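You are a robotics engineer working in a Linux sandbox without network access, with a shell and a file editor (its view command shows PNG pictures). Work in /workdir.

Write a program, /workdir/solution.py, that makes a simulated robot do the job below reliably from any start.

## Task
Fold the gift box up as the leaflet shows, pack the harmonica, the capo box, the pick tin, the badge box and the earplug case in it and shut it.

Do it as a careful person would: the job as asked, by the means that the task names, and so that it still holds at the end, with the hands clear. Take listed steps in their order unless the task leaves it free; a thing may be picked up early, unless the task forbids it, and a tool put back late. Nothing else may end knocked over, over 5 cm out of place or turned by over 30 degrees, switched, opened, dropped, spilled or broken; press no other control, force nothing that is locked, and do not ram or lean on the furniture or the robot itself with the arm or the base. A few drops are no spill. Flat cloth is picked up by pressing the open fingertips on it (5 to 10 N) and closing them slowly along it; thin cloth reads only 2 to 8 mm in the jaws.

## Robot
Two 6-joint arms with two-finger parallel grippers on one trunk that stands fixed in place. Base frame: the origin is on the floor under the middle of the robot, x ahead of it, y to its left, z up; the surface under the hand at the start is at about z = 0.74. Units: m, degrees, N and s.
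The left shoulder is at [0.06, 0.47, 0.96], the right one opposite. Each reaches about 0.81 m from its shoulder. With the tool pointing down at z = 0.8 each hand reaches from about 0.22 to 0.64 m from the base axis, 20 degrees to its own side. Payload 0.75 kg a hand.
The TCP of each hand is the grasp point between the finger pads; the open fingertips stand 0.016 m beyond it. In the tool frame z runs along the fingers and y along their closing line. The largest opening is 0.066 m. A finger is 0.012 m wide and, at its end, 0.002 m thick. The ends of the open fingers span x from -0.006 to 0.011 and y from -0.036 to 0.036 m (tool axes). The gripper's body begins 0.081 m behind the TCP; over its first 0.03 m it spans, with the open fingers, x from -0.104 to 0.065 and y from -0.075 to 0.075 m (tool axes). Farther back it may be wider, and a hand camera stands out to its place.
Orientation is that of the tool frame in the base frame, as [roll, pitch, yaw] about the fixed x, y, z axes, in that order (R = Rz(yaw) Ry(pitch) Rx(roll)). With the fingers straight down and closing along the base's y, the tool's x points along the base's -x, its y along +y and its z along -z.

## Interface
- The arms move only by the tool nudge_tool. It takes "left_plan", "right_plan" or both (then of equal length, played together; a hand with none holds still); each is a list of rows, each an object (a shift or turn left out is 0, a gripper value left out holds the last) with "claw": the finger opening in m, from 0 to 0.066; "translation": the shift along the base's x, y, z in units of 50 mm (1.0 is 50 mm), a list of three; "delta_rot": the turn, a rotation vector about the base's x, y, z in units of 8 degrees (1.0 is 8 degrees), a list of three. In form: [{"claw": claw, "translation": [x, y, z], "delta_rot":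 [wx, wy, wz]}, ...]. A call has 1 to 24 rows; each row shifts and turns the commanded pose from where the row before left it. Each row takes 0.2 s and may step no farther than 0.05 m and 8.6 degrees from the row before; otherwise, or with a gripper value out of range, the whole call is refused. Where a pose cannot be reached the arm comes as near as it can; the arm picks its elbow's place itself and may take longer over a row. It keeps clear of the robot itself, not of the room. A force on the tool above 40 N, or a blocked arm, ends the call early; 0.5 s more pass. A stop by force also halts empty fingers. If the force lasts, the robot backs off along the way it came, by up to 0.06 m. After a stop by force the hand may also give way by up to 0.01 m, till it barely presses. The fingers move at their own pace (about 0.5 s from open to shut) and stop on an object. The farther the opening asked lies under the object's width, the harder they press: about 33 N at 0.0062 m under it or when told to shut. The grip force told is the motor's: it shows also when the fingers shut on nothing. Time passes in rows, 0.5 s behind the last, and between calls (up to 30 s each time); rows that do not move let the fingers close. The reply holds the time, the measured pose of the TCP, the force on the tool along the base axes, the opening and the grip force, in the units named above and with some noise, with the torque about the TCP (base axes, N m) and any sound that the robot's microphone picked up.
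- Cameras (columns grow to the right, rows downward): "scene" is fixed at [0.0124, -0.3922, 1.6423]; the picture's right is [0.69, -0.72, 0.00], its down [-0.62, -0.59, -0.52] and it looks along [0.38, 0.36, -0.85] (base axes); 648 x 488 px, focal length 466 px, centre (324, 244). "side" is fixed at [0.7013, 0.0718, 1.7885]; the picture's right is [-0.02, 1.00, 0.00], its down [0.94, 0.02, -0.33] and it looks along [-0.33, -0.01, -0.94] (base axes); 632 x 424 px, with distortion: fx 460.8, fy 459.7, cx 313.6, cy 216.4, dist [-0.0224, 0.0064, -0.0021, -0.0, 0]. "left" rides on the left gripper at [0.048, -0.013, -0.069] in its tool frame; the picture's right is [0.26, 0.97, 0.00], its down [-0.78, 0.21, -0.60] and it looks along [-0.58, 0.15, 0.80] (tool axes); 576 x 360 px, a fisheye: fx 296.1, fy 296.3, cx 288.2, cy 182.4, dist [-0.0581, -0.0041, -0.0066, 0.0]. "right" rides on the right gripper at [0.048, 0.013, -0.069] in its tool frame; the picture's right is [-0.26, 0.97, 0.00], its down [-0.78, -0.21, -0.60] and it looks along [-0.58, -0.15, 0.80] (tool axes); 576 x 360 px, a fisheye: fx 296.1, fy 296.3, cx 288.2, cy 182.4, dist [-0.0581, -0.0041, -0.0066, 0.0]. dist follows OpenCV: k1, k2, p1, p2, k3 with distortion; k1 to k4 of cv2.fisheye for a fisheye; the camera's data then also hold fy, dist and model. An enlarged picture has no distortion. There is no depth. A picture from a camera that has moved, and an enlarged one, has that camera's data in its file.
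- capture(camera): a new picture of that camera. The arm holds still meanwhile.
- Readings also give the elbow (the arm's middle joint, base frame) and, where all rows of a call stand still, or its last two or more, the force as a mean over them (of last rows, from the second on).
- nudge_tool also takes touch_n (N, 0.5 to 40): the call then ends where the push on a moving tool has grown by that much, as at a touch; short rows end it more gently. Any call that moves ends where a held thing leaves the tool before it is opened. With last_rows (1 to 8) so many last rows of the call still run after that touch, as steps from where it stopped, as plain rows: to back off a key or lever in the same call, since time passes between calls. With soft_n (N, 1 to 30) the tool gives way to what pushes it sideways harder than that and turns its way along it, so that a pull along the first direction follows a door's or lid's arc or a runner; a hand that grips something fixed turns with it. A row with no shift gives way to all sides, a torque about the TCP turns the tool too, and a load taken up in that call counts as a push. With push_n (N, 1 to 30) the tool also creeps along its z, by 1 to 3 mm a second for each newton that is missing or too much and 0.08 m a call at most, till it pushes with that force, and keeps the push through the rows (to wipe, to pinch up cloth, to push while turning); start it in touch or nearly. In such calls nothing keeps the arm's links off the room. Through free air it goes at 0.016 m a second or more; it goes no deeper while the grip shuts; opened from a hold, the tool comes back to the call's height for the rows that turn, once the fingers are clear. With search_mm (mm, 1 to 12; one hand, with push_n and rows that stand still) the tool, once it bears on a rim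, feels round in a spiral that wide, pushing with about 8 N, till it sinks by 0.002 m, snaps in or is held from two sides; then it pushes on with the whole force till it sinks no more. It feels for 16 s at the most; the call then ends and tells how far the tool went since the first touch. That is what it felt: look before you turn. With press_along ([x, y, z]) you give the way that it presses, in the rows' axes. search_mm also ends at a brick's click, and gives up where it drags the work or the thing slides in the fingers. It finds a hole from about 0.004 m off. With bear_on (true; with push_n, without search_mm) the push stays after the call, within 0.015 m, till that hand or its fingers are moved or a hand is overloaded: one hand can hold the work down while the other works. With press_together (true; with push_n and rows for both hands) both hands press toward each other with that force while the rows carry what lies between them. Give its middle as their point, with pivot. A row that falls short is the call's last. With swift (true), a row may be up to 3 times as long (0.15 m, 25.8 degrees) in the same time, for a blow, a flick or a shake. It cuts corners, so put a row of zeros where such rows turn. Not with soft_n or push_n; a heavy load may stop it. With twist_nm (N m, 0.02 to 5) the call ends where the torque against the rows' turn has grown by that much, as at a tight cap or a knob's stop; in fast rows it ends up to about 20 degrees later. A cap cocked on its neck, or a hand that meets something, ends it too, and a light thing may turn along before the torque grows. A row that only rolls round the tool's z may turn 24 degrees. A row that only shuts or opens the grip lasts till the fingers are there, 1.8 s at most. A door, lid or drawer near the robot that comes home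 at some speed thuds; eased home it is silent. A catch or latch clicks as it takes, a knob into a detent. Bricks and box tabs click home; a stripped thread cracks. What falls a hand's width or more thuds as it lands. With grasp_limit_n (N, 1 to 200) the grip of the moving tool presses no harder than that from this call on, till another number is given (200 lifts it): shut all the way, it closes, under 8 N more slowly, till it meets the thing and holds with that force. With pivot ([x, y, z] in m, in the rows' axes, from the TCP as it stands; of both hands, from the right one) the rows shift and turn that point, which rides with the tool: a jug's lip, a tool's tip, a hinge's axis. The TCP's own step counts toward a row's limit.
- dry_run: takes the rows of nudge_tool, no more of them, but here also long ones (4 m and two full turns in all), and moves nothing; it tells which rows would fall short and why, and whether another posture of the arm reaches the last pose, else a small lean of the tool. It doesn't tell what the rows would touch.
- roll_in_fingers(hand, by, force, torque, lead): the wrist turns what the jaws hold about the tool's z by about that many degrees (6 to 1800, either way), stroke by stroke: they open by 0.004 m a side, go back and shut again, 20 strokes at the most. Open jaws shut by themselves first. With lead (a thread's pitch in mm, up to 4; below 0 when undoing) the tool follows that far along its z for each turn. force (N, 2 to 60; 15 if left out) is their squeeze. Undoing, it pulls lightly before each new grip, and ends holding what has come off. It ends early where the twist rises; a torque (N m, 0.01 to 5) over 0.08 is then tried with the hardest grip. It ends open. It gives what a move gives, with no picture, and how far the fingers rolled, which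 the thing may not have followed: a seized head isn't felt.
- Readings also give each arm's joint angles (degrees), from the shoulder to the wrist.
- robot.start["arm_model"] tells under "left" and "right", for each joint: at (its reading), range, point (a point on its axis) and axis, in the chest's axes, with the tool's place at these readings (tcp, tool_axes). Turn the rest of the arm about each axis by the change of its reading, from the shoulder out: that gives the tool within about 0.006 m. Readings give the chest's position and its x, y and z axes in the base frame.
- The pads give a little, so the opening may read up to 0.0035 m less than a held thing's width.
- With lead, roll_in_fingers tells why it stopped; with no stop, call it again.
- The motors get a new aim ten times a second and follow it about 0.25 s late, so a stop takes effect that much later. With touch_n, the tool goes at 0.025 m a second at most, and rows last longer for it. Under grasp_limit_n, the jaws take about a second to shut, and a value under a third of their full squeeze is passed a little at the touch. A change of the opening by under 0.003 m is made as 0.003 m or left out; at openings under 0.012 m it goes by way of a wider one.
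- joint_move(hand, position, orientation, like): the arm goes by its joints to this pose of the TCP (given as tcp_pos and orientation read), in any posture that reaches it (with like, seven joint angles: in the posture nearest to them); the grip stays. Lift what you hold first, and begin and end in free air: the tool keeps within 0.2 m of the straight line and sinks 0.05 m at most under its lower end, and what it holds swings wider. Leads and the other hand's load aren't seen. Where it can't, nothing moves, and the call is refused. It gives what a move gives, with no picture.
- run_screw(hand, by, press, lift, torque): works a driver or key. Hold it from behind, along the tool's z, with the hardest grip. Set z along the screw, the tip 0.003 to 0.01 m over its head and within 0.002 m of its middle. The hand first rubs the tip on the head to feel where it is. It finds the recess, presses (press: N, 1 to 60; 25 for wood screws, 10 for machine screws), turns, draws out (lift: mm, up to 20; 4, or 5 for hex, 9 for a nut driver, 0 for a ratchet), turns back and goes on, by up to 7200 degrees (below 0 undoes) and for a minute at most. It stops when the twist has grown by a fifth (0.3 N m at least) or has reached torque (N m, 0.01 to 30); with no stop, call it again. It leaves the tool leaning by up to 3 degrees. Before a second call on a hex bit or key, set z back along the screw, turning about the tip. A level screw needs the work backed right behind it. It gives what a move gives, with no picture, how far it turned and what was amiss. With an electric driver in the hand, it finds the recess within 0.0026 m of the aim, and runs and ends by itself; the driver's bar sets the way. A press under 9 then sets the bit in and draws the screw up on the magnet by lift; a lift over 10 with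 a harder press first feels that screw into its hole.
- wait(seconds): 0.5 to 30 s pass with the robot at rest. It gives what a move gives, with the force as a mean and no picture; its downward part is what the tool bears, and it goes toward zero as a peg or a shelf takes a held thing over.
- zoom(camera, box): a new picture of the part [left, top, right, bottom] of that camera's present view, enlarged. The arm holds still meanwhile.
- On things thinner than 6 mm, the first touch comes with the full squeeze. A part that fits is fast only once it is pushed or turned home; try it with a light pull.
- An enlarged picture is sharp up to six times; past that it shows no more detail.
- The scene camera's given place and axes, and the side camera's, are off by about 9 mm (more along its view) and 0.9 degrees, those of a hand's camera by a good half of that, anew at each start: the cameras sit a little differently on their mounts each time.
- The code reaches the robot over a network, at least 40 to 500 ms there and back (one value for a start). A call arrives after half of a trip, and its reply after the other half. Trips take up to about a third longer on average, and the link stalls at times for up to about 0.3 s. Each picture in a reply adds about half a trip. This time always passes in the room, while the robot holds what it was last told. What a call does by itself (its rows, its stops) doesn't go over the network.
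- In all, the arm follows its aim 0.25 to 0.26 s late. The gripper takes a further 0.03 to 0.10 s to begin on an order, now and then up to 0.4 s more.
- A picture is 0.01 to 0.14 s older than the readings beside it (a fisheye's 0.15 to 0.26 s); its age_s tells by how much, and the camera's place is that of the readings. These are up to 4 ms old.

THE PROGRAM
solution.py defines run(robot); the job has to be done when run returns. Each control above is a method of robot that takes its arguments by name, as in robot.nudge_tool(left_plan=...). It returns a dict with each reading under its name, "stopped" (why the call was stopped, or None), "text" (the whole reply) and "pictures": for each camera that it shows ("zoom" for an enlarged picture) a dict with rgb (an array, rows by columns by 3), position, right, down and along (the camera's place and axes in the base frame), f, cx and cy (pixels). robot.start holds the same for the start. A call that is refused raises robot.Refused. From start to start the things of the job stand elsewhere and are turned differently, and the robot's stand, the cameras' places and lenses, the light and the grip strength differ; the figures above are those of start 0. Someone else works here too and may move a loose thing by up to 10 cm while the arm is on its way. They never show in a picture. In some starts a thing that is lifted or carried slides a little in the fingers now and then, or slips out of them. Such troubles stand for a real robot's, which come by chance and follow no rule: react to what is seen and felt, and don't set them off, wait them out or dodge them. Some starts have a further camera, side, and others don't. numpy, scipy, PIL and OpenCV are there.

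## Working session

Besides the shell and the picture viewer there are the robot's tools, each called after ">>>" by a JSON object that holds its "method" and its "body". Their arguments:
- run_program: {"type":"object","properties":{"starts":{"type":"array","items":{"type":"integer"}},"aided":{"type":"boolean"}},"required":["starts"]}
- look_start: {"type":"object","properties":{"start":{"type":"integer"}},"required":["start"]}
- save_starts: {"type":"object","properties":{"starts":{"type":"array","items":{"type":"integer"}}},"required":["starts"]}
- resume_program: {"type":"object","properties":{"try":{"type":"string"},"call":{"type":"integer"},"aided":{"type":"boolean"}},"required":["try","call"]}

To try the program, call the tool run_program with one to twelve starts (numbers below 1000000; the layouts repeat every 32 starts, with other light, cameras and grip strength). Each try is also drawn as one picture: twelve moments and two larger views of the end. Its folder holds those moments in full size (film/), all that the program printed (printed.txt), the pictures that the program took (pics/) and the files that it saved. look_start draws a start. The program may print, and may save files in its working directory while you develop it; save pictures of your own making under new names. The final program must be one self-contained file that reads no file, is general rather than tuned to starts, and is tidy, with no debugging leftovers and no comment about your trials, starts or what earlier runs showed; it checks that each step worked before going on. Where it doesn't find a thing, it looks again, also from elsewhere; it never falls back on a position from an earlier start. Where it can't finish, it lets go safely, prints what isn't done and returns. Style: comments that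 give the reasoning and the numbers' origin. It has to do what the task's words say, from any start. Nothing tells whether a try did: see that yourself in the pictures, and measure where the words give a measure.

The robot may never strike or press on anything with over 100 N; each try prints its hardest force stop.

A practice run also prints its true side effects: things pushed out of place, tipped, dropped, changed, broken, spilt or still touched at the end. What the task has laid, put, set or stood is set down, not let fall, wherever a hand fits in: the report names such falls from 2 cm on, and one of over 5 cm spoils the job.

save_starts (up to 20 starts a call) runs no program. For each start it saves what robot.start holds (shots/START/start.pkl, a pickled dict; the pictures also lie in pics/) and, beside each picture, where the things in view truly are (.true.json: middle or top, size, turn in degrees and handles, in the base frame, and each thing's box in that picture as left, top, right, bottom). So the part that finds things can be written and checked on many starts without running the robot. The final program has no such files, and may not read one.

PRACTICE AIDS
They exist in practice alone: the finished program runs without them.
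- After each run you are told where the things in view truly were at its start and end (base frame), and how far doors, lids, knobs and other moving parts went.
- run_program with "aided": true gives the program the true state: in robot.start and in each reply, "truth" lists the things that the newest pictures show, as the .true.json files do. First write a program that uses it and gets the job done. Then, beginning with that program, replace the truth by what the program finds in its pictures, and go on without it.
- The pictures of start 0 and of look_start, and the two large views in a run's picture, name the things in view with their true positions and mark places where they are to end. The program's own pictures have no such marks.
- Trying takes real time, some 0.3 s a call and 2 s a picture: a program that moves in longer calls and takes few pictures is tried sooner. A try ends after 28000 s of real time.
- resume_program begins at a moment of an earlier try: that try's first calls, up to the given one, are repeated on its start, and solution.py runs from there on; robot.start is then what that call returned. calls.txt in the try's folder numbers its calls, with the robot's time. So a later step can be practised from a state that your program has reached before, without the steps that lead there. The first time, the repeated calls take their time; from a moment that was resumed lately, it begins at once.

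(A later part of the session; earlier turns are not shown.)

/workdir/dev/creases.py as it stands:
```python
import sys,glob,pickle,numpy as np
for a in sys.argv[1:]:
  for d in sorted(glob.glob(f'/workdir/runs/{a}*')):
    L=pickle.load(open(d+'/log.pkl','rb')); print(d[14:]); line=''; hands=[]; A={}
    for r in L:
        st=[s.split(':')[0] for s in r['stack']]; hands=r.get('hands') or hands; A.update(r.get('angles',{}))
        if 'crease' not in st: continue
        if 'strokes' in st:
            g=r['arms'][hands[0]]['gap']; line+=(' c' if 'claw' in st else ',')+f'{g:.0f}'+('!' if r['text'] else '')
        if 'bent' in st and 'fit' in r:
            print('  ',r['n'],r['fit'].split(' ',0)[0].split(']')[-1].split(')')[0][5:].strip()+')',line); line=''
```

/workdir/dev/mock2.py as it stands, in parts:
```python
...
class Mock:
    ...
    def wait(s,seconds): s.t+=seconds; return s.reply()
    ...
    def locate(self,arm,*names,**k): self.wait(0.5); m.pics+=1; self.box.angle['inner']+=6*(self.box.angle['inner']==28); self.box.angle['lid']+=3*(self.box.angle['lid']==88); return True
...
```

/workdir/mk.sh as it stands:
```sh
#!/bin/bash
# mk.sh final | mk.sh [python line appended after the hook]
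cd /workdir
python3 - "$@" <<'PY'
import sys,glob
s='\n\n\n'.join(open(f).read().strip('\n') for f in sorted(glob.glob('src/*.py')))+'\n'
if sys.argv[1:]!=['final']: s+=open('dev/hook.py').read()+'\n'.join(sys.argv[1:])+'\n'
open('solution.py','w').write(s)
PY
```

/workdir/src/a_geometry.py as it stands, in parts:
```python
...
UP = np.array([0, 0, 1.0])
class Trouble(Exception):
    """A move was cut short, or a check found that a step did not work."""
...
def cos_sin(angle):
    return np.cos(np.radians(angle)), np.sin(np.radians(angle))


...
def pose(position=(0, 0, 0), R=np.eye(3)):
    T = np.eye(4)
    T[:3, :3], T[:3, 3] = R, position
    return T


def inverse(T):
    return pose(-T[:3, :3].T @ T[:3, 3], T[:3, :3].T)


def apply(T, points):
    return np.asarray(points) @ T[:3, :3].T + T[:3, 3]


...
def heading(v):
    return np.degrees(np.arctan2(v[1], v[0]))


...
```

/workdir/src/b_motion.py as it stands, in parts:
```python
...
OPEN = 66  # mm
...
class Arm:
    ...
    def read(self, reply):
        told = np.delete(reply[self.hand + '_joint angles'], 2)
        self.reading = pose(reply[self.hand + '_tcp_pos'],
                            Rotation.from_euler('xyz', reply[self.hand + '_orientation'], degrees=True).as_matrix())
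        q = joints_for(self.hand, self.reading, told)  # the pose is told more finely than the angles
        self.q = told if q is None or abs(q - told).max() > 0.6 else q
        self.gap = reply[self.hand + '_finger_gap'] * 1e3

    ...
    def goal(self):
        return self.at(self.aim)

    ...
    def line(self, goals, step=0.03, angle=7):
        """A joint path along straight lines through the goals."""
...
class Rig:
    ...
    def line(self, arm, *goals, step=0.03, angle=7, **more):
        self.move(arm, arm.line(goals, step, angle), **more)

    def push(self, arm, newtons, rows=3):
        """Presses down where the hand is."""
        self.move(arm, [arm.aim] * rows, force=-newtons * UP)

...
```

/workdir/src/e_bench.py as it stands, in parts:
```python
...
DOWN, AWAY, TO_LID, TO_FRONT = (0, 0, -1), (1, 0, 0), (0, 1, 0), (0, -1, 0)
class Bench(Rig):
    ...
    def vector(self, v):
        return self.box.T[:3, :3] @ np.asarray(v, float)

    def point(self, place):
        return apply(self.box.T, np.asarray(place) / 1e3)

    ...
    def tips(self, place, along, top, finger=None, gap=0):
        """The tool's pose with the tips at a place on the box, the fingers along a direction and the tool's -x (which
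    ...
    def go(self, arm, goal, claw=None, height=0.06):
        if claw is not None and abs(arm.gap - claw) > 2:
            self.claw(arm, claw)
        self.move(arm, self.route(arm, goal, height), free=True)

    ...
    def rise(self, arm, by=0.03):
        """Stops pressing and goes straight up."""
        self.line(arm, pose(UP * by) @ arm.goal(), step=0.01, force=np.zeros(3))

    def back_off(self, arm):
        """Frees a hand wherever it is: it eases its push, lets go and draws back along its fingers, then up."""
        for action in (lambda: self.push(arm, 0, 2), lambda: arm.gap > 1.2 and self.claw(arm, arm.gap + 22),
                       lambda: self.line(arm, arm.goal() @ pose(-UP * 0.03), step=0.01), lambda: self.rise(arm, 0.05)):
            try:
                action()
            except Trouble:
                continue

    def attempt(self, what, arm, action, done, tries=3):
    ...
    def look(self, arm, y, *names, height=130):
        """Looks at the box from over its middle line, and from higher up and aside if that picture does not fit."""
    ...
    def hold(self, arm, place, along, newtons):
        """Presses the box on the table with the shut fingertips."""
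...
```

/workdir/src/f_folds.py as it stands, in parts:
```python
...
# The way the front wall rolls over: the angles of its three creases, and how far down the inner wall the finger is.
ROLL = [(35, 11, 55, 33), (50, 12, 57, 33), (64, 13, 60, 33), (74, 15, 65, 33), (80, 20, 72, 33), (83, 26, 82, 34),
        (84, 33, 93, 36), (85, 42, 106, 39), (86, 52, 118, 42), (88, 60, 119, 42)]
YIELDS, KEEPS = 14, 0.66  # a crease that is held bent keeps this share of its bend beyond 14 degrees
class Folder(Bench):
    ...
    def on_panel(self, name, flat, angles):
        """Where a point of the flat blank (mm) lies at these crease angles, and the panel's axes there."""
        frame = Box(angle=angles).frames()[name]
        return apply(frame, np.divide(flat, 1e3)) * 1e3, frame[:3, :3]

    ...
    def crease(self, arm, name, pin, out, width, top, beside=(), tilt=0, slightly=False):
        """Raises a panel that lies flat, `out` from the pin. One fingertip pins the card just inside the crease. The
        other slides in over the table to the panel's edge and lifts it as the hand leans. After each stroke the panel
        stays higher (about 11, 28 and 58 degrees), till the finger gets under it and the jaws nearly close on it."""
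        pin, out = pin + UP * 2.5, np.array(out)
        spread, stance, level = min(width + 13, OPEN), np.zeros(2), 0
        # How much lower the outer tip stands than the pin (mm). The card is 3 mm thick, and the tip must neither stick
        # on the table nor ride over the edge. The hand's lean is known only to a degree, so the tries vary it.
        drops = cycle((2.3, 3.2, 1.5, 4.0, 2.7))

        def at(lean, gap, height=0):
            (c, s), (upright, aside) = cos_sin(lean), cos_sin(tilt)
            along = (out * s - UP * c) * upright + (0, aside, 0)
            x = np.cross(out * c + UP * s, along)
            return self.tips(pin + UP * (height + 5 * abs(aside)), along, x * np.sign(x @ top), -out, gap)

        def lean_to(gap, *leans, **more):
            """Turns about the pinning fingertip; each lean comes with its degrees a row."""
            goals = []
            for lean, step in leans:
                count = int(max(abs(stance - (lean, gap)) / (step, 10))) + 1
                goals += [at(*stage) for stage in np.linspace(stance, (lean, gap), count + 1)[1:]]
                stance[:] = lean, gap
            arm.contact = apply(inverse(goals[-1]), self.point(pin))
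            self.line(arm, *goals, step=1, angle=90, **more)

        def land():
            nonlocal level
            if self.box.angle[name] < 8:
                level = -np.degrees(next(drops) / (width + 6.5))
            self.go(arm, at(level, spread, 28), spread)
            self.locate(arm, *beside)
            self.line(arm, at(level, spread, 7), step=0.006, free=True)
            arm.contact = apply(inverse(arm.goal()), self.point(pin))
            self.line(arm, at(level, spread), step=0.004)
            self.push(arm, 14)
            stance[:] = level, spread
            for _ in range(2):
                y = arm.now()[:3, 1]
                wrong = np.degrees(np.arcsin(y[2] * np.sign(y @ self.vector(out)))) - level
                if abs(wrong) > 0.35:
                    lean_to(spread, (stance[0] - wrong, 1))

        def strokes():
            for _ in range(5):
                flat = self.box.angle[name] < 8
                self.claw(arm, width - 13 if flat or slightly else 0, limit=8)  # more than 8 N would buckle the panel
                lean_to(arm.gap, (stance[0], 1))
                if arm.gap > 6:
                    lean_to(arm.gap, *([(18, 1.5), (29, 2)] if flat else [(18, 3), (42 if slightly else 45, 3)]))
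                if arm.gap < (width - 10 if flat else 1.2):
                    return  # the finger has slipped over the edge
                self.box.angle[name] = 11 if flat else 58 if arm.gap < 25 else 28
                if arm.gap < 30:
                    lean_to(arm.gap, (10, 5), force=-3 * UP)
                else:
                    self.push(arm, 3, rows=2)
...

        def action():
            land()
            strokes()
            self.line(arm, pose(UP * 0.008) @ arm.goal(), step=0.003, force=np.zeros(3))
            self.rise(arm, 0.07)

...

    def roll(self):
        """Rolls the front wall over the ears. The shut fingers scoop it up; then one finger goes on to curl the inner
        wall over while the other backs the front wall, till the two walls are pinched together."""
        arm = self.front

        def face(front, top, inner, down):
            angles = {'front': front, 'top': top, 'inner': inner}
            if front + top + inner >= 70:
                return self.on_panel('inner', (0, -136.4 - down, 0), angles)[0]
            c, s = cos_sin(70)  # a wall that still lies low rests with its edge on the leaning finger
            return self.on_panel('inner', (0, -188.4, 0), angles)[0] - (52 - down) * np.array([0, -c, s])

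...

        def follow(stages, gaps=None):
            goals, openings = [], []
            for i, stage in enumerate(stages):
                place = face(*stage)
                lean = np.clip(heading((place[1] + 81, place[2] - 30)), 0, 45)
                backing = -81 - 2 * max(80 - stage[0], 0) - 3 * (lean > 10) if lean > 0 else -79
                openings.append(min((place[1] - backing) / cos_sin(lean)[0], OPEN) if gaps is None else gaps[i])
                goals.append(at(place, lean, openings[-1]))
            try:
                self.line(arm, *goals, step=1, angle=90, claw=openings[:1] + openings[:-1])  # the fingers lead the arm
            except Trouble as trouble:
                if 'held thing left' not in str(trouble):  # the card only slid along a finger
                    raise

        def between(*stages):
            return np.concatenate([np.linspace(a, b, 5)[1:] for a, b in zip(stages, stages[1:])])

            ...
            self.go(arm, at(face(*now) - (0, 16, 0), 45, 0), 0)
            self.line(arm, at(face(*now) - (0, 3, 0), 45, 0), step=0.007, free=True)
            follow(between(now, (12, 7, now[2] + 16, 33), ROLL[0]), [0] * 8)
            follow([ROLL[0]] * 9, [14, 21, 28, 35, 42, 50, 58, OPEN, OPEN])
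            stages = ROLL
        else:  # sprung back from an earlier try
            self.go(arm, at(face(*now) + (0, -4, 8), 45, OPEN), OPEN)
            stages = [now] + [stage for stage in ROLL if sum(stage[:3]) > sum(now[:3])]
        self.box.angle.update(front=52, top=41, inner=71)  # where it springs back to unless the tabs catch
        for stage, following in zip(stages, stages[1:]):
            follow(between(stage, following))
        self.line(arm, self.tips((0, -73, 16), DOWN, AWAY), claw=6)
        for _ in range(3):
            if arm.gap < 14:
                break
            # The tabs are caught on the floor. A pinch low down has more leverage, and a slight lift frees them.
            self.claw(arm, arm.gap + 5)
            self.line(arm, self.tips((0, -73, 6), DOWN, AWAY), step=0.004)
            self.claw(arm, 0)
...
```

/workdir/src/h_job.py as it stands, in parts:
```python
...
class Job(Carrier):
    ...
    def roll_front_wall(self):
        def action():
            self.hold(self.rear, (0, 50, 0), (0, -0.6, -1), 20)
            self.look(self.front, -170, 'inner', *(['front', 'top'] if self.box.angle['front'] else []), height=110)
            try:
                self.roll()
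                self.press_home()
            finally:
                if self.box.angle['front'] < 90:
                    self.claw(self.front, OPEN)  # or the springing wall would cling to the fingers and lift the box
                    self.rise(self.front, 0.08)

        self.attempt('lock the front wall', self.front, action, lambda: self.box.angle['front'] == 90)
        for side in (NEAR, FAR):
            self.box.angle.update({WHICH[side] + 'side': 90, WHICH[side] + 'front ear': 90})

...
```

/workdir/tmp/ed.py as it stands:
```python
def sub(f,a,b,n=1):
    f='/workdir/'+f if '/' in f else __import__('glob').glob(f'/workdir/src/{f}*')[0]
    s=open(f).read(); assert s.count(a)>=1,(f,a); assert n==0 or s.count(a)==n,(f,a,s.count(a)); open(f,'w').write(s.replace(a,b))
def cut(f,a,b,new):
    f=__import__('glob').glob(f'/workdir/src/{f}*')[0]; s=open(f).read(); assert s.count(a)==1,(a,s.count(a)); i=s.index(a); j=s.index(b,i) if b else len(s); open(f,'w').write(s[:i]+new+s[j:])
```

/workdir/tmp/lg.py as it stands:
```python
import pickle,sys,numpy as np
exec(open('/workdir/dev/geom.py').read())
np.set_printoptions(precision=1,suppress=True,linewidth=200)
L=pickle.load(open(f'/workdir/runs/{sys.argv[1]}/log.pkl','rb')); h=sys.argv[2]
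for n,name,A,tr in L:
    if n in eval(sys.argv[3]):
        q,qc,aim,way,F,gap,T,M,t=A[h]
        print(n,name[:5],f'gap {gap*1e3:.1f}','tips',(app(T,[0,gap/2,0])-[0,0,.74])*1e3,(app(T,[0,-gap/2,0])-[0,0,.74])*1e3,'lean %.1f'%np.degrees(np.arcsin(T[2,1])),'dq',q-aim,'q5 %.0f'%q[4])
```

```bash
cd /workdir && python3 lg.py 067:1 88 115 | cut -c1-170;  python3 lg.py 067:20 392 404 | cut -c1-170; python3 lg.py 067:20 98 135 | grep "fit\|gift" | cut -c1-170; python3 lg.py 067:2 100 140 | grep "fit\|gift" | cut -c1-170
```

```text
/workdir/runs/067_start1 1 464
88 bring/carry r[-234 -306 51] e[0 -1 -0] g48  <gift 450 -63 741 24 0> 
89 go/claw r[-233 -307 52] e[1 -1 2] g66  
90 view_of/go r[-270 -294 90] e[-1 -1 -1] g66  
91 view_of/wait  
92 seek/view_of   | pick tin 0.91 [ 360.5 -440.5] off [-0.5 -3.5] 0
93 view_of/park r[-301 -233 241] e[-1 -0 0] g66  
94 view_of/go l[150 358 91] e[1 -1 0] g66  
95 view_of/wait  
96 seek/view_of   | badge box 0.90 [479. 310.] off [ 4. -2.] 0
97 go/claw l[150 357 91] e[2 -2 0] g56  
98 carry/go l[172 337 32] e[-3 1 -1] g56  <badg 525 351 749 175 0> 
99 carry/settle l[174 334 32] e[0 -1 -1] g56  
100 bring/carry l[175 334 8] e[1 -1 1] g56  
101 carry/claw l[175 335 6] e[0 0 -2] g0  
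102 back_off/push l[174 335 6] e[0 0 -2] g0  
103 bring/back_off l[175 334 37] e[0 -0 -0] g0  
104 back_off/rise l[175 335 86] e[0 1 -1] g0  
105 go/claw l[176 334 89] e[2 0 1] g66  
106 view_of/go l[149 359 89] e[1 -0 -2] g66  
107 view_of/wait  
108 seek/view_of   | badge box 0.86 [529.8 348.5] off [ 4.8 -2.5] 0
109 view_of/go l[208 371 90] e[0 -0 -1] g66  
110 view_of/wait  
111 seek/view_of   | badge box 0.90 [529.8 348.8] off [ 4.8 -2.2] 0
112 make_room/park l[18 502 239] e[-1 1 -2] g66  
113 make_room/go r[1 -129 134] e[-0 1 4] g66  
114 make_room/wait  
115 make_room  fit 1.00 moved [ 0.6 -1. ] off [ 3.3 -4.5] -0.5 
/workdir/runs/067_start20 1 464
392 roll_front_wall inner:36 near side:86 far front ear:80 near back ear:-27 far back ear:-33 far side:92 <gift 386 57 741 179 0> fit 0.91 moved [-3.  -4.4] off [ 1.2 -3.
393 go/claw l[1 -173 111] e[-1 -1 1] g0  
394 roll/go l[2 -188 17] e[2 0 3] g0  
395 roll_front_wall/roll l[0 -176 13] e[0 1 -1] g0 near front ear:83 
396 roll/follow l[3 -121 73] e[3 1 4] g0 front:24 top:11 inner:70 far side:89 
397 roll/follow l[-3 -144 47] e[-3 0 1] g66 front:8 top:1 inner:38 
398 roll/follow l[1 -124 57] e[1 2 2] g66 front:13 top:4 inner:46 
399 roll/follow l[6 -103 63] e[6 6 2] g56 front:24 top:12 inner:84 
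400 roll/follow l[7 -87 65] e[8 8 6] g50 near front ear:94 front:37 inner:113 near side:89 far front ear:92 
401 roll/follow  <gift 387 54 741 178 0>  stopped in row 4 (left hand): the force on the tool passed i
402 roll/follow r[4 47 3] e[1 -1 1] g0 near front ear:84 front:11 top:7 inner:116 far front ear:85 <gift 385 46 741 178 0> 
403 roll_front_wall/claw l[10 -82 60] e[0 0 0] g66 front:4 
404 roll_front_wall/rise l[7 -82 150] e[-3 -0 10] g66 front:15 inner:64 
98 make_room  <gift 398 -81 741 169 0> fit 1.00 moved [0.3 0.1] off [-1.9 -3.3] -1.1 
108 slide/drag r[89 129 4] e[1 6 2] g0 l[-74 -294 3] e[2 -6 1] g0  <gift 411 50 742 179 0> 
116 slide/seen_there  fit 1.00 moved [ -3.2 -13. ] off [ 0.8 -3. ] -0.7 
125 slide/drag r[13 281 4] e[4 1 2] g0 l[-18 -174 3] e[1 -4 1] g0  <gift 414 58 742 -179 0> 
133 slide/seen_there  fit 1.00 moved [-0.2 -5.3] off [ 0.8 -3.3] -1.1 
100 make_room/wait  <gift 372 -30 741 25 0> 
101 make_room  fit 0.99 moved [ 0.3 -1. ] off [ 2.2 -1.4] 0.5 
111 slide/drag l[192 204 4] e[4 -0 2] g0 r[-79 -176 5] e[4 0 3] g0  <gift 401 -55 742 5 0> 
119 slide/seen_there  fit 1.00 moved [-11.8   4. ] off [ 3.2 -1. ] 0.3 
128 slide/drag l[67 286 4] e[4 0 2] g0 r[-17 -166 4] e[5 2 2] g0  <gift 409 -57 742 3 0> 
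136 slide/seen_there  fit 1.00 moved [-4.7  0.4] off [ 2.3 -0.6] 0.5 
139 crease/land  fit 1.00 moved [-0.4  1.3] off [1.8 0.8] 0.4 
```

```bash
cd /workdir && python3 - <<'PY'
exec(open('/workdir/tmp/ed.py').read())
cut('f',"        spread, stance, level = min(width + 13, OPEN), np.zeros(2), 0\n","        def at(lean, gap, height=0):",'''        spread, stance = min(width + 13, OPEN), np.zeros(2)
        # How high the outer tip is set over the table (mm): it has to catch the 3 mm edge, but if it bears on the table
        # the pin slips. The joints' play decides between the two, so the tries vary it.
        hovers = cycle((0.5, 0, 1, -0.4))

''')
cut('f',"        def lean_to(gap, *leans, **more):","        def action():\n            land()",'''        def lean_to(gap, *leans, **more):
            """Turns about the pinning fingertip; each lean comes with its degrees a row. The jaws follow if they open."""
            stages = [stance.copy()]
            for lean, step in leans:
                count = int(max(abs(stages[-1] - (lean, gap)) / (step, 10))) + 1
                stages += list(np.linspace(stages[-1], (lean, gap), count + 1)[1:])
            claw = [opening for _, opening in stages[:-2]] + [gap] if gap > stance[1] + 2 else None
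            stance[:] = lean, gap
            arm.contact = apply(inverse(at(*stance)), self.point(pin))
            self.line(arm, *(at(*stage) for stage in stages[1:]), step=1, angle=90, claw=claw, **more)

        def heights():
            """Of the pin and of the outer tip as read, in mm."""
            T = arm.now()
            return T[2, 3] * 1e3 + np.array([-1, 1]) * T[2, 1] * np.sign(T[:3, 1] @ self.vector(out)) * spread / 2

        def land():
            self.go(arm, at(1, spread, 28), spread)
            self.locate(arm, *beside)
            self.line(arm, at(1, spread, 7), step=0.006, free=True)
            arm.contact = apply(inverse(arm.goal()), self.point(pin))
            self.line(arm, at(1, spread), step=0.004)
            self.push(arm, 15)
            stance[:] = 1, spread
            if self.box.angle[name] < 8:
                # The hand's lean is known only to a degree, so each tip feels for its own level.
                card = heights()[0]
                lean_to(spread, (-6.5, 2))
                drop = card - heights()[1] - next(hovers)
                for _ in range(3):
                    wrong = np.degrees((drop + np.diff(heights())[0]) / spread)
                    if abs(wrong) > 0.2:
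                        lean_to(spread, (stance[0] - wrong, 1))
                print(name, f'drop {drop:.1f} got {-np.diff(heights())[0]:.1f}', end='; ')  # DEV

        def strokes():
            for _ in range(5):
                flat = self.box.angle[name] < 8
                self.claw(arm, width - 13 if flat or slightly else 0, limit=8)  # more than 8 N would buckle the panel
                lean_to(arm.gap, (stance[0], 1))
                if arm.gap > 6:
                    lean_to(arm.gap, *([(18, 1.5), (29, 2)] if flat else [(18, 3), (42 if slightly else 45, 3)]))
                if arm.gap < (width - 10 if flat else 1.2):
                    return  # the finger has slipped over the edge
                self.box.angle[name] = 11 if flat else 58 if arm.gap < 25 else 28
                if arm.gap < 30:
                    lean_to(arm.gap, (10, 5), force=-3 * UP)
                else:
                    self.push(arm, 3, rows=2)
                lean_to(spread, (1, 5))
                if self.box.angle[name] > (20 if slightly else 45):
                    return
                self.push(arm, 15, rows=2)

''')
sub('f','''ROLL = [(35, 11, 55, 33), (50, 12, 57, 33), (64, 13, 60, 33), (74, 15, 65, 33), (80, 20, 72, 33), (83, 26, 82, 34),
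        (84, 33, 93, 36), (85, 42, 106, 39), (86, 52, 118, 42), (88, 60, 119, 42)]''','''ROLL = [(50, 8, 55, 28), (64, 12, 61, 29), (74, 15, 66, 31), (80, 20, 72, 33), (83, 26, 82, 34), (84, 33, 93, 36),
        (85, 42, 106, 39), (86, 52, 118, 42), (88, 60, 119, 42)]''')
sub('f','''    def roll(self):
        """Rolls the front wall over the ears. The shut fingers scoop it up; then one finger goes on to curl the inner
        wall over while the other backs the front wall, till the two walls are pinched together."""''','''    def lift_front(self):
        """Bends the front wall up by the inner wall's edge. A crease is stiffest the first time, so a mere push on the
        inner wall would only curl that further."""
        arm, inner = self.front, self.box.angle['inner']

        def at(front, back=0):
            c, s = cos_sin(np.clip(90 - front - inner, 12, 45))
            place = self.on_panel('inner', (0, -175, 1.5), {'front': front, 'inner': inner})[0]
            return self.tips(place + back * np.array([0, -s, c]), (0, s, -c), AWAY)

        start = self.box.angle['front']
        self.go(arm, at(start, 24), 30)
        self.line(arm, at(start), step=0.008, free=True)
        self.claw(arm, 0, limit=25)
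        if arm.gap < 1:
            raise Trouble('the inner wall is not between the fingers')
        self.line(arm, *map(at, np.linspace(start, 62, 20)[1:]))
        self.wait(8)
        self.line(arm, *map(at, np.linspace(62, 32, 6)[1:]))
        self.claw(arm, 30)
        self.line(arm, at(32, 35))
        self.box.angle['front'] = 28

    def roll(self):
        """Rolls the front wall over the ears. One finger curls the inner wall over while the other backs the front
        wall, till the two walls are pinched together."""''')
cut('f',"        def follow(stages, gaps=None):","        self.box.angle.update(front=52, top=41, inner=71)",'''        def follow(stages):
            goals, openings = [], []
            for stage in stages:
                place = face(*stage)
                lean = np.clip(heading((place[1] + 81, place[2] - 30)), 0, 45)
                backing = -81 - 2 * max(80 - stage[0], 0) - 3 * (lean > 10) if lean > 0 else -79
                openings.append(min((place[1] - backing) / cos_sin(lean)[0], OPEN))
                goals.append(at(place, lean, openings[-1]))
            try:
                self.line(arm, *goals, step=1, angle=90, claw=openings[:1] + openings[:-1])  # the fingers lead the arm
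            except Trouble as trouble:
                if 'held thing left' not in str(trouble):  # the card only slid along a finger
                    raise

        now = (*(self.box.angle[name] for name in ('front', 'top', 'inner')), 28)
        stages = [now] + [stage for stage in ROLL if sum(stage[:3]) > sum(now[:3])]
        self.go(arm, at(face(*now) + (0, -10, 5), 45, OPEN), OPEN)
''')
sub('f',"follow(between(stage, following))","follow(np.linspace(stage, following, 5 if following[0] > 50 else 9)[1:])")
sub('h','''            self.hold(self.rear, (0, 50, 0), (0, -0.6, -1), 20)
            self.look(self.front, -170, 'inner', *(['front', 'top'] if self.box.angle['front'] else []), height=110)
            try:
''','''            if self.box.angle['front'] < 18:
                self.hold(self.rear, (0, -45, 0), (0, -0.6, -1), 24)
                self.look(self.front, -190, 'front', 'inner', height=110)
                self.lift_front()
            self.hold(self.rear, (0, 50, 0), (0, -0.6, -1), 20)
            self.look(self.front, -190, 'front', 'inner', *(['top'] if self.box.angle['top'] else []), height=120)
            if self.box.angle['front'] < 18:
                return
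            try:
''')
sub('h',"action, lambda: self.box.angle['front'] == 90)","action, lambda: self.box.angle['front'] == 90, tries=5)")
sub('e','''        """Frees a hand wherever it is: it eases its push, lets go and draws back along its fingers, then up."""
        for action in (lambda: self.push(arm, 0, 2), lambda: arm.gap > 1.2 and self.claw(arm, arm.gap + 22),
                       lambda: self.line(arm, arm.goal() @ pose(-UP * 0.03), step=0.01), lambda: self.rise(arm, 0.05)):
            try:
                action()
            except Trouble:
                continue
''','''        """Frees a hand wherever it is: it eases its push, lets go and draws back along its fingers, then up. Its
        command may be unknown, and is taken anew from where each of these moves ends."""
        def draw_back(by):
            arm.sure = False
            self.line(arm, arm.goal() @ pose(-UP * by), step=0.01, free=True)

        for action in (lambda: self.push(arm, 0, 2), lambda: arm.gap > 1.2 and self.claw(arm, arm.gap + 22),
                       lambda: draw_back(0.02), lambda: draw_back(0.025), lambda: self.rise(arm, 0.04)):
            try:
                action()
            except Trouble:
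                continue
''')
PY
./mk.sh; python3 dev/mock2.py 0 | grep -v leaflet | cut -c1-330 | head -24
```

```text
0 harm:10 pick:12 near side drop 14.1 got 14.1; far side drop 8.2 got 8.4; inner drop 13.3 got 13.2; 261 !! ['heard: click, click']
near wing drop 13.4 got 13.3; far wing drop 7.0 got 7.3; flap drop 12.7 got 12.7; harm>box:16 capo>box:inf capo:inf PULL capo>box:27 pick>box:16 badg>box:12 earp>box:3 DONE 638
   calls 638 pics 62 time 1225
     raise_sides/crease/land {'rbar-platform': 5, 'right r': -577}
     raise_sides/crease/strokes {'rbar-platform': 5, 'rbar-table': -3, 'right r': -574}
     raise_sides/overbend/go {'right r': -579}
     raise_sides/overbend {'right r': -570}
     roll_front_wall/hold/go {'Lbar-Rd405': 25, 'left r': -573}
     roll_front_wall/hold {'left r': -573}
     roll_front_wall/hold/push {'left r': -573, 'ld405-far side': 1}
     roll_front_wall/look/go {'left r': -573}
     roll_front_wall/lift_front/go {'left r': -573}
     roll_front_wall/lift_front {'left r': -573}
     roll_front_wall/lift_front/claw {'left r': -573}
     roll_front_wall/hold/rise {'ld405-far side': 1, 'left r': -572}
     roll_front_wall/roll/follow {'Lbar-Rbar': 27}
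     roll_front_wall/press_home {'Lfinger-Rbar': 28, 'Ld405-Rwrist': 21, 'Ld405-Rmotor': 20, 'Ld405-Rforearm': 27, 'Lfinger-Rfish': 20}
     roll_front_wall/press_home/push {'Lfinger-Rfish': 24, 'Lbar-Rfish': 18, 'lbar-platform': 4, 'lfish-near side': 4}
     roll_front_wall/press_home/claw {'Lfinger-Rfish': 23}
     roll_front_wall/press_home/rise {'Lbar-Rfish': 19, 'lbar-platform': 5, 'lfish-near side': 7, 'Lfinger-Rfish': 23}
     fold_back_ears/back_ear {'Ld405-Rbar': 15, 'Ld405-Rmotor': 15, 'Ld405-Rfish': 22, 'Lfish-Rbar': 14}
     fold_wings_and_flap/crease/strokes {'lbar-table': 0}
     fold_wings_and_flap/slide/drag {'rfish-near side': -1}
     fold_wings_and_flap/crease/land {'left r': -567}
```

```bash
cd /workdir && python3 - <<'PY'
exec(open('/workdir/tmp/ed.py').read())
sub('h',"self.hold(self.rear, (0, -45, 0), (0, -0.6, -1), 24)","self.hold(self.rear, (5, -40, 0), (0.15, -0.8, -1), 24)")
sub('f',"if gap > stance[1] + 2 else None","if gap == spread > stance[1] else None")
PY
./mk.sh "LAST=5"; python3 dev/mock2.py 0 | grep  "roll_" | cut -c1-330 | head -8
```

```text
     roll_front_wall/hold/go {'Lbar-Rd405': 27}
     roll_front_wall/hold/push {'ld405-far side': 2, 'lbar-table': -2, 'lfish-table': 6}
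     roll_front_wall/hold/rise {'lbar-table': -1, 'lfish-table': 7, 'ld405-far side': 4, 'ld405-far back ear': 7}
     roll_front_wall/roll/follow {'Lbar-Rbar': 27}
     roll_front_wall/press_home {'Lfinger-Rbar': 28, 'Ld405-Rwrist': 21, 'Ld405-Rmotor': 20, 'Ld405-Rforearm': 27, 'Lfinger-Rfish': 20}
     roll_front_wall/press_home/push {'Lfinger-Rfish': 24, 'Lbar-Rfish': 18, 'lbar-platform': 4, 'lfish-near side': 4}
     roll_front_wall/press_home/claw {'Lfinger-Rfish': 23}
     roll_front_wall/press_home/rise {'Lbar-Rfish': 19, 'lbar-platform': 5, 'lfish-near side': 7, 'Lfinger-Rfish': 23}
```

>>> {"method": "run_program", "body": {"starts": [0,20], "aided": true}}

```text
start 0: the program ran to its end; ended at 455 s after 300 calls; force stops 0; side effects: none; picture: runs/068_start0/film.png
truly, at the start (base frame, m): gift box middle [0.485, -0.011, 0.741], turned -7.0 degrees; harmonica middle [0.46, -0.323, 0.75], turned -115.0 degrees; gift box inside top [0.485, -0.009, 0.743], turned -7.0 degrees; capo box middle [0.684, -0.29, 0.75], turned 118.0 degrees; pick tin middle [0.339, -0.344, 0.749], turned 112.0 degrees; badge box middle [0.353, 0.388, 0.749], turned -152.0 degrees; earplug case middle [0.531, 0.378, 0.75], turned -108.0 degrees; gift box left back ear middle [0.375, 0.106, 0.741], turned to 0.0 degrees (shut 90.0, open 0.0); gift box inner wall middle [0.465, -0.173, 0.741], turned to -0.0 degrees (shut 90.0, open 0.0); gift box wall top middle [0.469, -0.143, 0.741], turned to -0.0 degrees (shut 90.0, open 0.0); gift box left side middle [0.363, 0.004, 0.741], turned to 0.0 degrees (shut 90.0, open 0.0); gift box left front ear middle [0.351, -0.098, 0.741], turned to -0.0 degrees (shut 90.0, open 0.0); gift box left lid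 wing middle [0.399, 0.205, 0.741], turned to 0.0 degrees (shut 90.0, open 0.0); gift box front wall middle [0.473, -0.114, 0.741], turned to -0.0 degrees (shut 90.0, open 0.0); gift box back wall middle [0.498, 0.091, 0.741], turned to -0.0 degrees (shut 90.0, open 0.0); gift box lid middle [0.51, 0.189, 0.741], turned to 0.0 degrees (shut 90.0, open 0.0)
truly, at the end (base frame, m): gift box middle [0.388, -0.053, 0.742], turned 2.0 degrees; harmonica middle [0.553, -0.364, 0.75], turned 179.0 degrees; gift box inside top [0.388, -0.051, 0.743], turned 2.0 degrees; capo box middle [0.684, -0.29, 0.75], turned 118.0 degrees; pick tin middle [0.334, -0.443, 0.749], turned -1.0 degrees; badge box middle [0.353, 0.388, 0.749], turned -152.0 degrees; earplug case middle [0.531, 0.378, 0.75], turned -108.0 degrees; gift box front wall middle [0.391, -0.156, 0.742], turned to 0.0 degrees (shut 90.0, open 0.0); gift box wall top middle [0.391, -0.186, 0.742], turned to -0.1 degrees (shut 90.0, open 0.0); gift box inner wall middle [0.392, -0.216, 0.742], turned to 0.1 degrees (shut 90.0, open 0.0); gift box left front ear middle [0.28, -0.159, 0.764], turned to 0.0 degrees (shut 90.0, open 0.0); gift box right front ear middle [0.514, -0.152, 0.742], turned to 0.0 degrees (shut 90.0, open 0.0); gift box left side middle [0.277, -0.056, 0.764], turned to 56.9 degrees (shut 90.0, open 0.0); gift box right side middle [0.511, -0.05, 0.742], turned to 0.0 degrees (shut 90.0, open 0.0); gift box back wall middle [0.385, 0.05, 0.742], turned to -0.0 degrees (shut 90.0, open 0.0); gift box left back ear middle [0.274, 0.046, 0.764], turned to 0.0 degrees (shut 90.0, open 0.0)
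truly, parts that move: gift box left back ear turns from 90 (shut) to 0 (open) degrees: 0 at the start, 0 to 0 on the way, 0 at the end; gift box inner wall turns from 90 (shut) to 0 (open) degrees: -0 at the start, -0 to 0.1 on the way, 0.1 at the end; gift box wall top turns from 90 (shut) to 0 (open) degrees: -0 at the start, -0.1 to -0 on the way, -0.1 at the end; gift box left side turns from 90 (shut) to 0 (open) degrees: 0 at the start, 0 to 105.7 on the way, 56.9 at the end; gift box left front ear turns from 90 (shut) to 0 (open) degrees: -0 at the start, -0 to -0 on the way, 0 at the end; gift box left lid wing turns from 90 (shut) to 0 (open) degrees: 0 at the start, 0 to 0 on the way, 0 at the end; gift box front wall turns from 90 (shut) to 0 (open) degrees: -0 at the start, -0 to 0.1 on the way, 0 at the end; gift box back wall turns from 90 (shut) to 0 (open) degrees: -0 at the start, -0 to -0 on the way, -0 at the end
[0@0] [1@60] [2@103] near side drop 2.3 got 2.5; raise the far side: the right hand cannot reach [ 0.5 -0.1  0.7]
raise the far side: not done yet
raise the far side: the right hand cannot reach [ 0.5 -0.1  0.7]
raise the far side: not done yet
raise the far side: the right hand cannot reach [ 0.5 -0.1  0.7]
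raise the far side: not done yet
raise the far side: the right hand cannot reach [ 0.5 -0.1  0.7]
raise the far side: not done yet
raise the far side: the right hand cannot reach [ 0.5 -0.1  0.7]
raise the far side: not done yet
raise the far side: the right hand cannot reach [ 0.5 -0.1  0.7]
raise the far side: not done yet
raise the far side: the right hand cannot reach [ 0.5 -0.1  0.7]
raise the far side: not done yet
raise the far side: the right hand cannot reach [ 0.5 -0.1  0.7]
raise the far side: not done yet
raise the far side: the right hand cannot reach [ 0.5 -0.1  0.7]
raise the far side: not done yet
TROUBLE raise the sides 300 could not raise the far side

start 20: the program ran to its end; ended at 975 s after 500 calls; force stops 4, the hardest at 71 N; side effects: gift box is still touched; picture: runs/068_start20/film.png
truly, at the start (base frame, m): gift box middle [0.398, -0.081, 0.741], turned 169.0 degrees; harmonica middle [0.535, -0.384, 0.75], turned -123.0 degrees; gift box inside top [0.397, -0.083, 0.743], turned 169.0 degrees; capo box middle [0.502, -0.543, 0.75], turned -59.0 degrees; pick tin middle [0.335, -0.491, 0.749], turned 43.0 degrees; badge box middle [0.404, 0.256, 0.749], turned -165.0 degrees; earplug case middle [0.442, 0.389, 0.75], turned -57.0 degrees; gift box right front ear middle [0.297, 0.044, 0.741], turned to -0.0 degrees (shut 90.0, open 0.0); gift box front wall middle [0.418, 0.02, 0.741], turned to -0.0 degrees (shut 90.0, open 0.0); gift box wall top middle [0.424, 0.049, 0.741], turned to -0.0 degrees (shut 90.0, open 0.0); gift box inner wall middle [0.43, 0.078, 0.741], turned to -0.0 degrees (shut 90.0, open 0.0); gift box right side middle [0.277, -0.057, 0.741], turned to 0.0 degrees (shut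 90.0, open 0.0); gift box lid flap middle [0.339, -0.37, 0.741], turned to 0.0 degrees (shut 90.0, open 0.0); gift box left front ear middle [0.539, -0.005, 0.741], turned to -0.0 degrees (shut 90.0, open 0.0); gift box right back ear middle [0.257, -0.157, 0.741], turned to 0.0 degrees (shut 90.0, open 0.0); gift box lid middle [0.358, -0.278, 0.741], turned to 0.0 degrees (shut 90.0, open 0.0)
truly, at the end (base frame, m): gift box middle [0.374, 0.033, 0.741], turned 177.0 degrees; harmonica middle [0.535, -0.384, 0.75], turned -123.0 degrees; gift box inside top [0.374, 0.031, 0.743], turned 177.0 degrees; capo box middle [0.502, -0.543, 0.75], turned -59.0 degrees; pick tin middle [0.335, -0.491, 0.749], turned 43.0 degrees; badge box middle [0.519, 0.302, 0.749], turned -178.0 degrees; earplug case middle [0.439, 0.443, 0.75], turned -49.0 degrees; gift box back wall middle [0.369, -0.07, 0.742], turned to 0.0 degrees (shut 90.0, open 0.0); gift box left side middle [0.472, 0.028, 0.768], turned to 86.9 degrees (shut 90.0, open 0.0); gift box left back ear middle [0.486, -0.068, 0.767], turned to -39.9 degrees (shut 90.0, open 0.0); gift box right side middle [0.276, 0.038, 0.768], turned to 85.9 degrees (shut 90.0, open 0.0); gift box right back ear middle [0.257, -0.06, 0.767], turned to -29.6 degrees (shut 90.0, open 0.0); gift box left front ear middle [0.447, 0.105, 0.77], turned to 85.7 degrees (shut 90.0, open 0.0); gift box inner wall middle [0.381, 0.167, 0.802], turned to 29.1 degrees (shut 90.0, open 0.0); gift box lid middle [0.364, -0.168, 0.742], turned to -0.0 degrees (shut 90.0, open 0.0); gift box front wall middle [0.379, 0.131, 0.758], turned to 37.0 degrees (shut 90.0, open 0.0)
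truly, parts that move: gift box right front ear turns from 90 (shut) to 0 (open) degrees: -0 at the start, -65.8 to 142.8 on the way, 84.4 at the end; gift box front wall turns from 90 (shut) to 0 (open) degrees: -0 at the start, -0.1 to 75.2 on the way, 37 at the end; gift box wall top turns from 90 (shut) to 0 (open) degrees: -0 at the start, -2.9 to 12.7 on the way, 1.3 at the end; gift box inner wall turns from 90 (shut) to 0 (open) degrees: -0 at the start, -0 to 70.9 on the way, 29.1 at the end; gift box right side turns from 90 (shut) to 0 (open) degrees: 0 at the start, 0 to 158.5 on the way, 85.9 at the end; gift box lid flap turns from 90 (shut) to 0 (open) degrees: 0 at the start, 0 to 0 on the way, 0 at the end; gift box left front ear turns from 90 (shut) to 0 (open) degrees: -0 at the start, -71.1 to 144.7 on the way, 85.7 at the end; gift box right back ear turns from 90 (shut) to 0 (open) degrees: 0 at the start, -66.1 to 0 on the way, -29.6 at the end
[0@0] [1@56] [2@100] slide the box: not done yet
near side drop 1.8 got 1.9; far side drop 2.9 got 3.1; inner drop 2.5 got 2.4; raise the inner: not done yet
raise the inner: not done yet
raise the inner: not done yet
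295 !! ['stopped in row 2 (left hand): the held thing left the tool; ']
raise the inner: stopped in row 2 (left hand): the held thing left the tool; the commanded pose is now the measured one
[3@374] [4@399] 427 !! ['stopped in row 4 (left hand): the force on the tool passed i']
lock the front wall: stopped in row 4 (left hand): the force on the tool passed its limit at 40 N (the readings are from after the stop); the commanded pose is now the measured one
lock the front wall: not done yet
443 !! ['stopped in row 18 (left hand): the force on the tool passed ']
lock the front wall: stopped in row 18 (left hand): the force on the tool passed its limit at 50 N (the readings are from after the stop); the commanded pose is now the measured one
lock the front wall: not done yet
459 !! ['stopped in row 17 (left hand): the force on the tool passed ']
lock the front wall: stopped in row 17 (left hand): the force on the tool passed its limit at 71 N (the readings are from after the stop); the commanded pose is now the measured one
lock the front wall: not done yet
475 !! ['stopped in row 18 (left hand): the force on the tool passed ']
lock the front wall: stopped in row 18 (left hand): the force on the tool passed its limit at 41 N (the readings are from after the stop); the commanded pose is now the measured one
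lock the front wall: not done yet
492 !! ['stopped in row 5 (left hand): the held thing left the tool; ']
lock the front wall: stopped in row 5 (left hand): the held thing left the tool; the commanded pose is now the measured one
lock the front wall: not done yet
TROUBLE roll the front wall over 500 could not lock the front wall
```

```bash
cd /workdir; python3 dev/creases.py 068
```

```text
068_start0
   157 near side:58(57)  c59,59,54,42,66,66 c50,50,49,49,66,66 c46,46,43,42,66,66 c42,30,22,3,66
   188 far side:-0(0) 
   202 far side:-0(0) 
   216 far side:-0(0) 
   230 far side:-0(0) 
   244 far side:-0(0) 
   258 far side:-0(0) 
   272 far side:-0(0) 
   286 far side:0(0) 
   300 far side:-0(0) 
068_start20
   172 near side:60(59)  c59,59,56,42,66,66 c56,56,49,46,64,64 c46,46,44,42,66,66 c42,35,21,2,66
   227 far side:57(57)  c57,57,55,54,66,66 c56,56,49,49,66,66 c48,46,43,43,66,66 c40,25,20,3,66
   253 inner:17(16)  c56,55,54,54,65,65 c55,55,53,53,65
   269 inner:26(24)  c54,54,50,46,66
   285 inner:31(29)  c50,49,46,43,65
   304 inner:38(35)  c47,46,43,40!
```

```bash
cd /workdir; python3 lg.py 068:20 399 462 | cut -c1-190 | sed 's/roll_front_wall\///'
```

```text
/workdir/runs/068_start20 1 500
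399 fold_front_ears/front_ear near front ear:84 inner:35 near back ear:-30 far back ear:-40 far side:92 <gift 395 60 741 179 0> fit 0.90 moved [ 2.1 -0.4] off [ 1.3 -3. ] -0.8 far front ear:
400 hold/rise r[0 100 15] e[-2 0 -7] g0  <gift 393 57 742 179 0> 
401 hold/go r[8 -41 17] e[3 1 5] g0 near side:87 far front ear:81 
402 hold r[5 -42 4] e[1 2 2] g0  
403 hold/push r[6 -43 3] e[1 3 1] g0  
404 go l[1 -189 109] e[1 -1 -1] g66  
405 wait  
406 roll_front_wall  fit 0.84 moved [ 0.2 -3.5] off [ 3.5 -3.5] -1.2 front:-2(0) inner:40(35)
407 go/claw l[-0 -193 109] e[1 -0 -1] g30  
408 lift_front/go l[6 -181 43] e[6 -3 4] g30  
409 lift_front l[-1 -168 20] e[-1 1 -2] g30  
410 lift_front/claw l[0 -166 20] e[0 -1 -2] g4  
411 lift_front l[1 -101 93] e[1 4 1] g2 near front ear:88 front:72 top:-3 inner:12 far front ear:88 far side:87 
412 lift_front/wait front:75 inner:9 
413 lift_front l[1 -137 70] e[1 -3 -0] g2 near front ear:84 front:36 top:2 inner:34 
414 lift_front/claw l[2 -138 69] e[2 -1 -1] g30 inner:29 
415 lift_front l[-1 -150 101] e[-1 0 -2] g30  
416 hold/rise r[2 -43 11] e[-2 -1 -11] g0  <gift 390 54 742 179 0> 
417 hold/go r[4 50 15] e[4 0 3] g0  
418 hold r[5 46 6] e[5 4 4] g0  
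419 hold/push r[5 47 3] e[5 3 1] g0  
420 go/claw l[1 -150 104] e[1 -0 1] g66  
421 go l[1 -190 120] e[1 -0 0] g66  
422 wait  
423 roll_front_wall  fit 0.84 moved [ 1.5 -5.4] off [ 8.  -5.9] -2.2 front:33(36) inner:33(29)
424 roll/go l[3 -173 43] e[3 -2 3] g66 front:14 top:6 inner:56 
425 roll/follow l[1 -123 54] e[1 -1 -1] g54 front:28 top:-0 inner:28 
426 roll/follow l[4 -104 60] e[4 6 1] g51 front:44 far front ear:86 
427 roll/follow  <gift 393 52 742 177 0>  stopped in row 4 (left hand): the force on the tool passed i
428 roll/follow r[3 46 3] e[4 -1 1] g0 front:49 <gift 390 50 741 177 0> 
429 claw l[8 -96 60] e[-1 0 0] g66 front:41 
430 rise l[3 -96 149] e[-6 2 10] g66 front:37 
431 back_off/push l[3 -96 150] e[-6 2 10] g66  
432 back_off/claw l[3 -96 150] e[-6 1 11] g66  
433 back_off/draw_back l[3 -112 163] e[-5 3 9] g66  
434 back_off/draw_back l[5 -127 168] e[-3 0 -3] g66  
435 back_off/rise l[13 -127 216] e[5 -0 5] g66  
436 hold/rise r[-7 48 17] e[-6 -3 -5] g0  <gift 384 46 742 177 0> 
437 hold/go r[-2 47 17] e[-2 3 5] g0  
438 hold r[-2 50 4] e[-2 0 2] g0  
439 hold/push r[-1 49 3] e[-1 1 1] g0  
440 go l[5 -190 121] e[5 -1 1] g66  
441 wait  
442 roll_front_wall  fit 0.77 moved [-7.7 -3.6] off [ 5.3 -2.5] -1.3 front:35(36) inner:139(29) top:69(1)
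443 roll/go   stopped in row 18 (left hand): the force on the tool passed 
444 roll/go r[7 46 3] e[-1 0 1] g0  
445 claw l[9 -136 25] e[0 -0 0] g66  
446 rise l[7 -136 108] e[-2 0 4] g66  
447 back_off/push l[7 -136 109] e[-2 0 4] g66  
448 back_off/claw l[7 -136 110] e[-2 0 5] g66  
449 back_off/draw_back l[5 -150 122] e[-4 1 3] g66  
450 back_off/draw_back l[8 -167 137] e[-1 -1 1] g66  
451 back_off/rise l[11 -169 176] e[2 1 0] g66  
452 hold/rise r[4 50 21] e[-4 -4 -1] g0  <gift 380 42 742 177 0> 
453 hold/go r[-1 50 20] e[-1 -0 8] g0  
454 hold r[-2 48 4] e[-1 2 2] g0  
455 hold/push r[-1 48 3] e[-1 2 1] g0  
456 go l[2 -192 117] e[2 2 -3] g66  <gift 382 45 741 177 0> 
457 wait  
458 roll_front_wall  fit 0.77 moved [-0.8 -4.8] off [ 7.5 -5.3] -1.8 front:31(36) inner:140(29) top:71(1)
459 roll/go   stopped in row 17 (left hand): the force on the tool passed 
460 roll/go r[0 45 3] e[-1 -0 1] g0 front:35 <gift 382 42 741 177 0> 
461 claw l[6 -141 25] e[-0 -0 0] g65  
462 rise l[2 -142 110] e[-4 1 5] g66  
```

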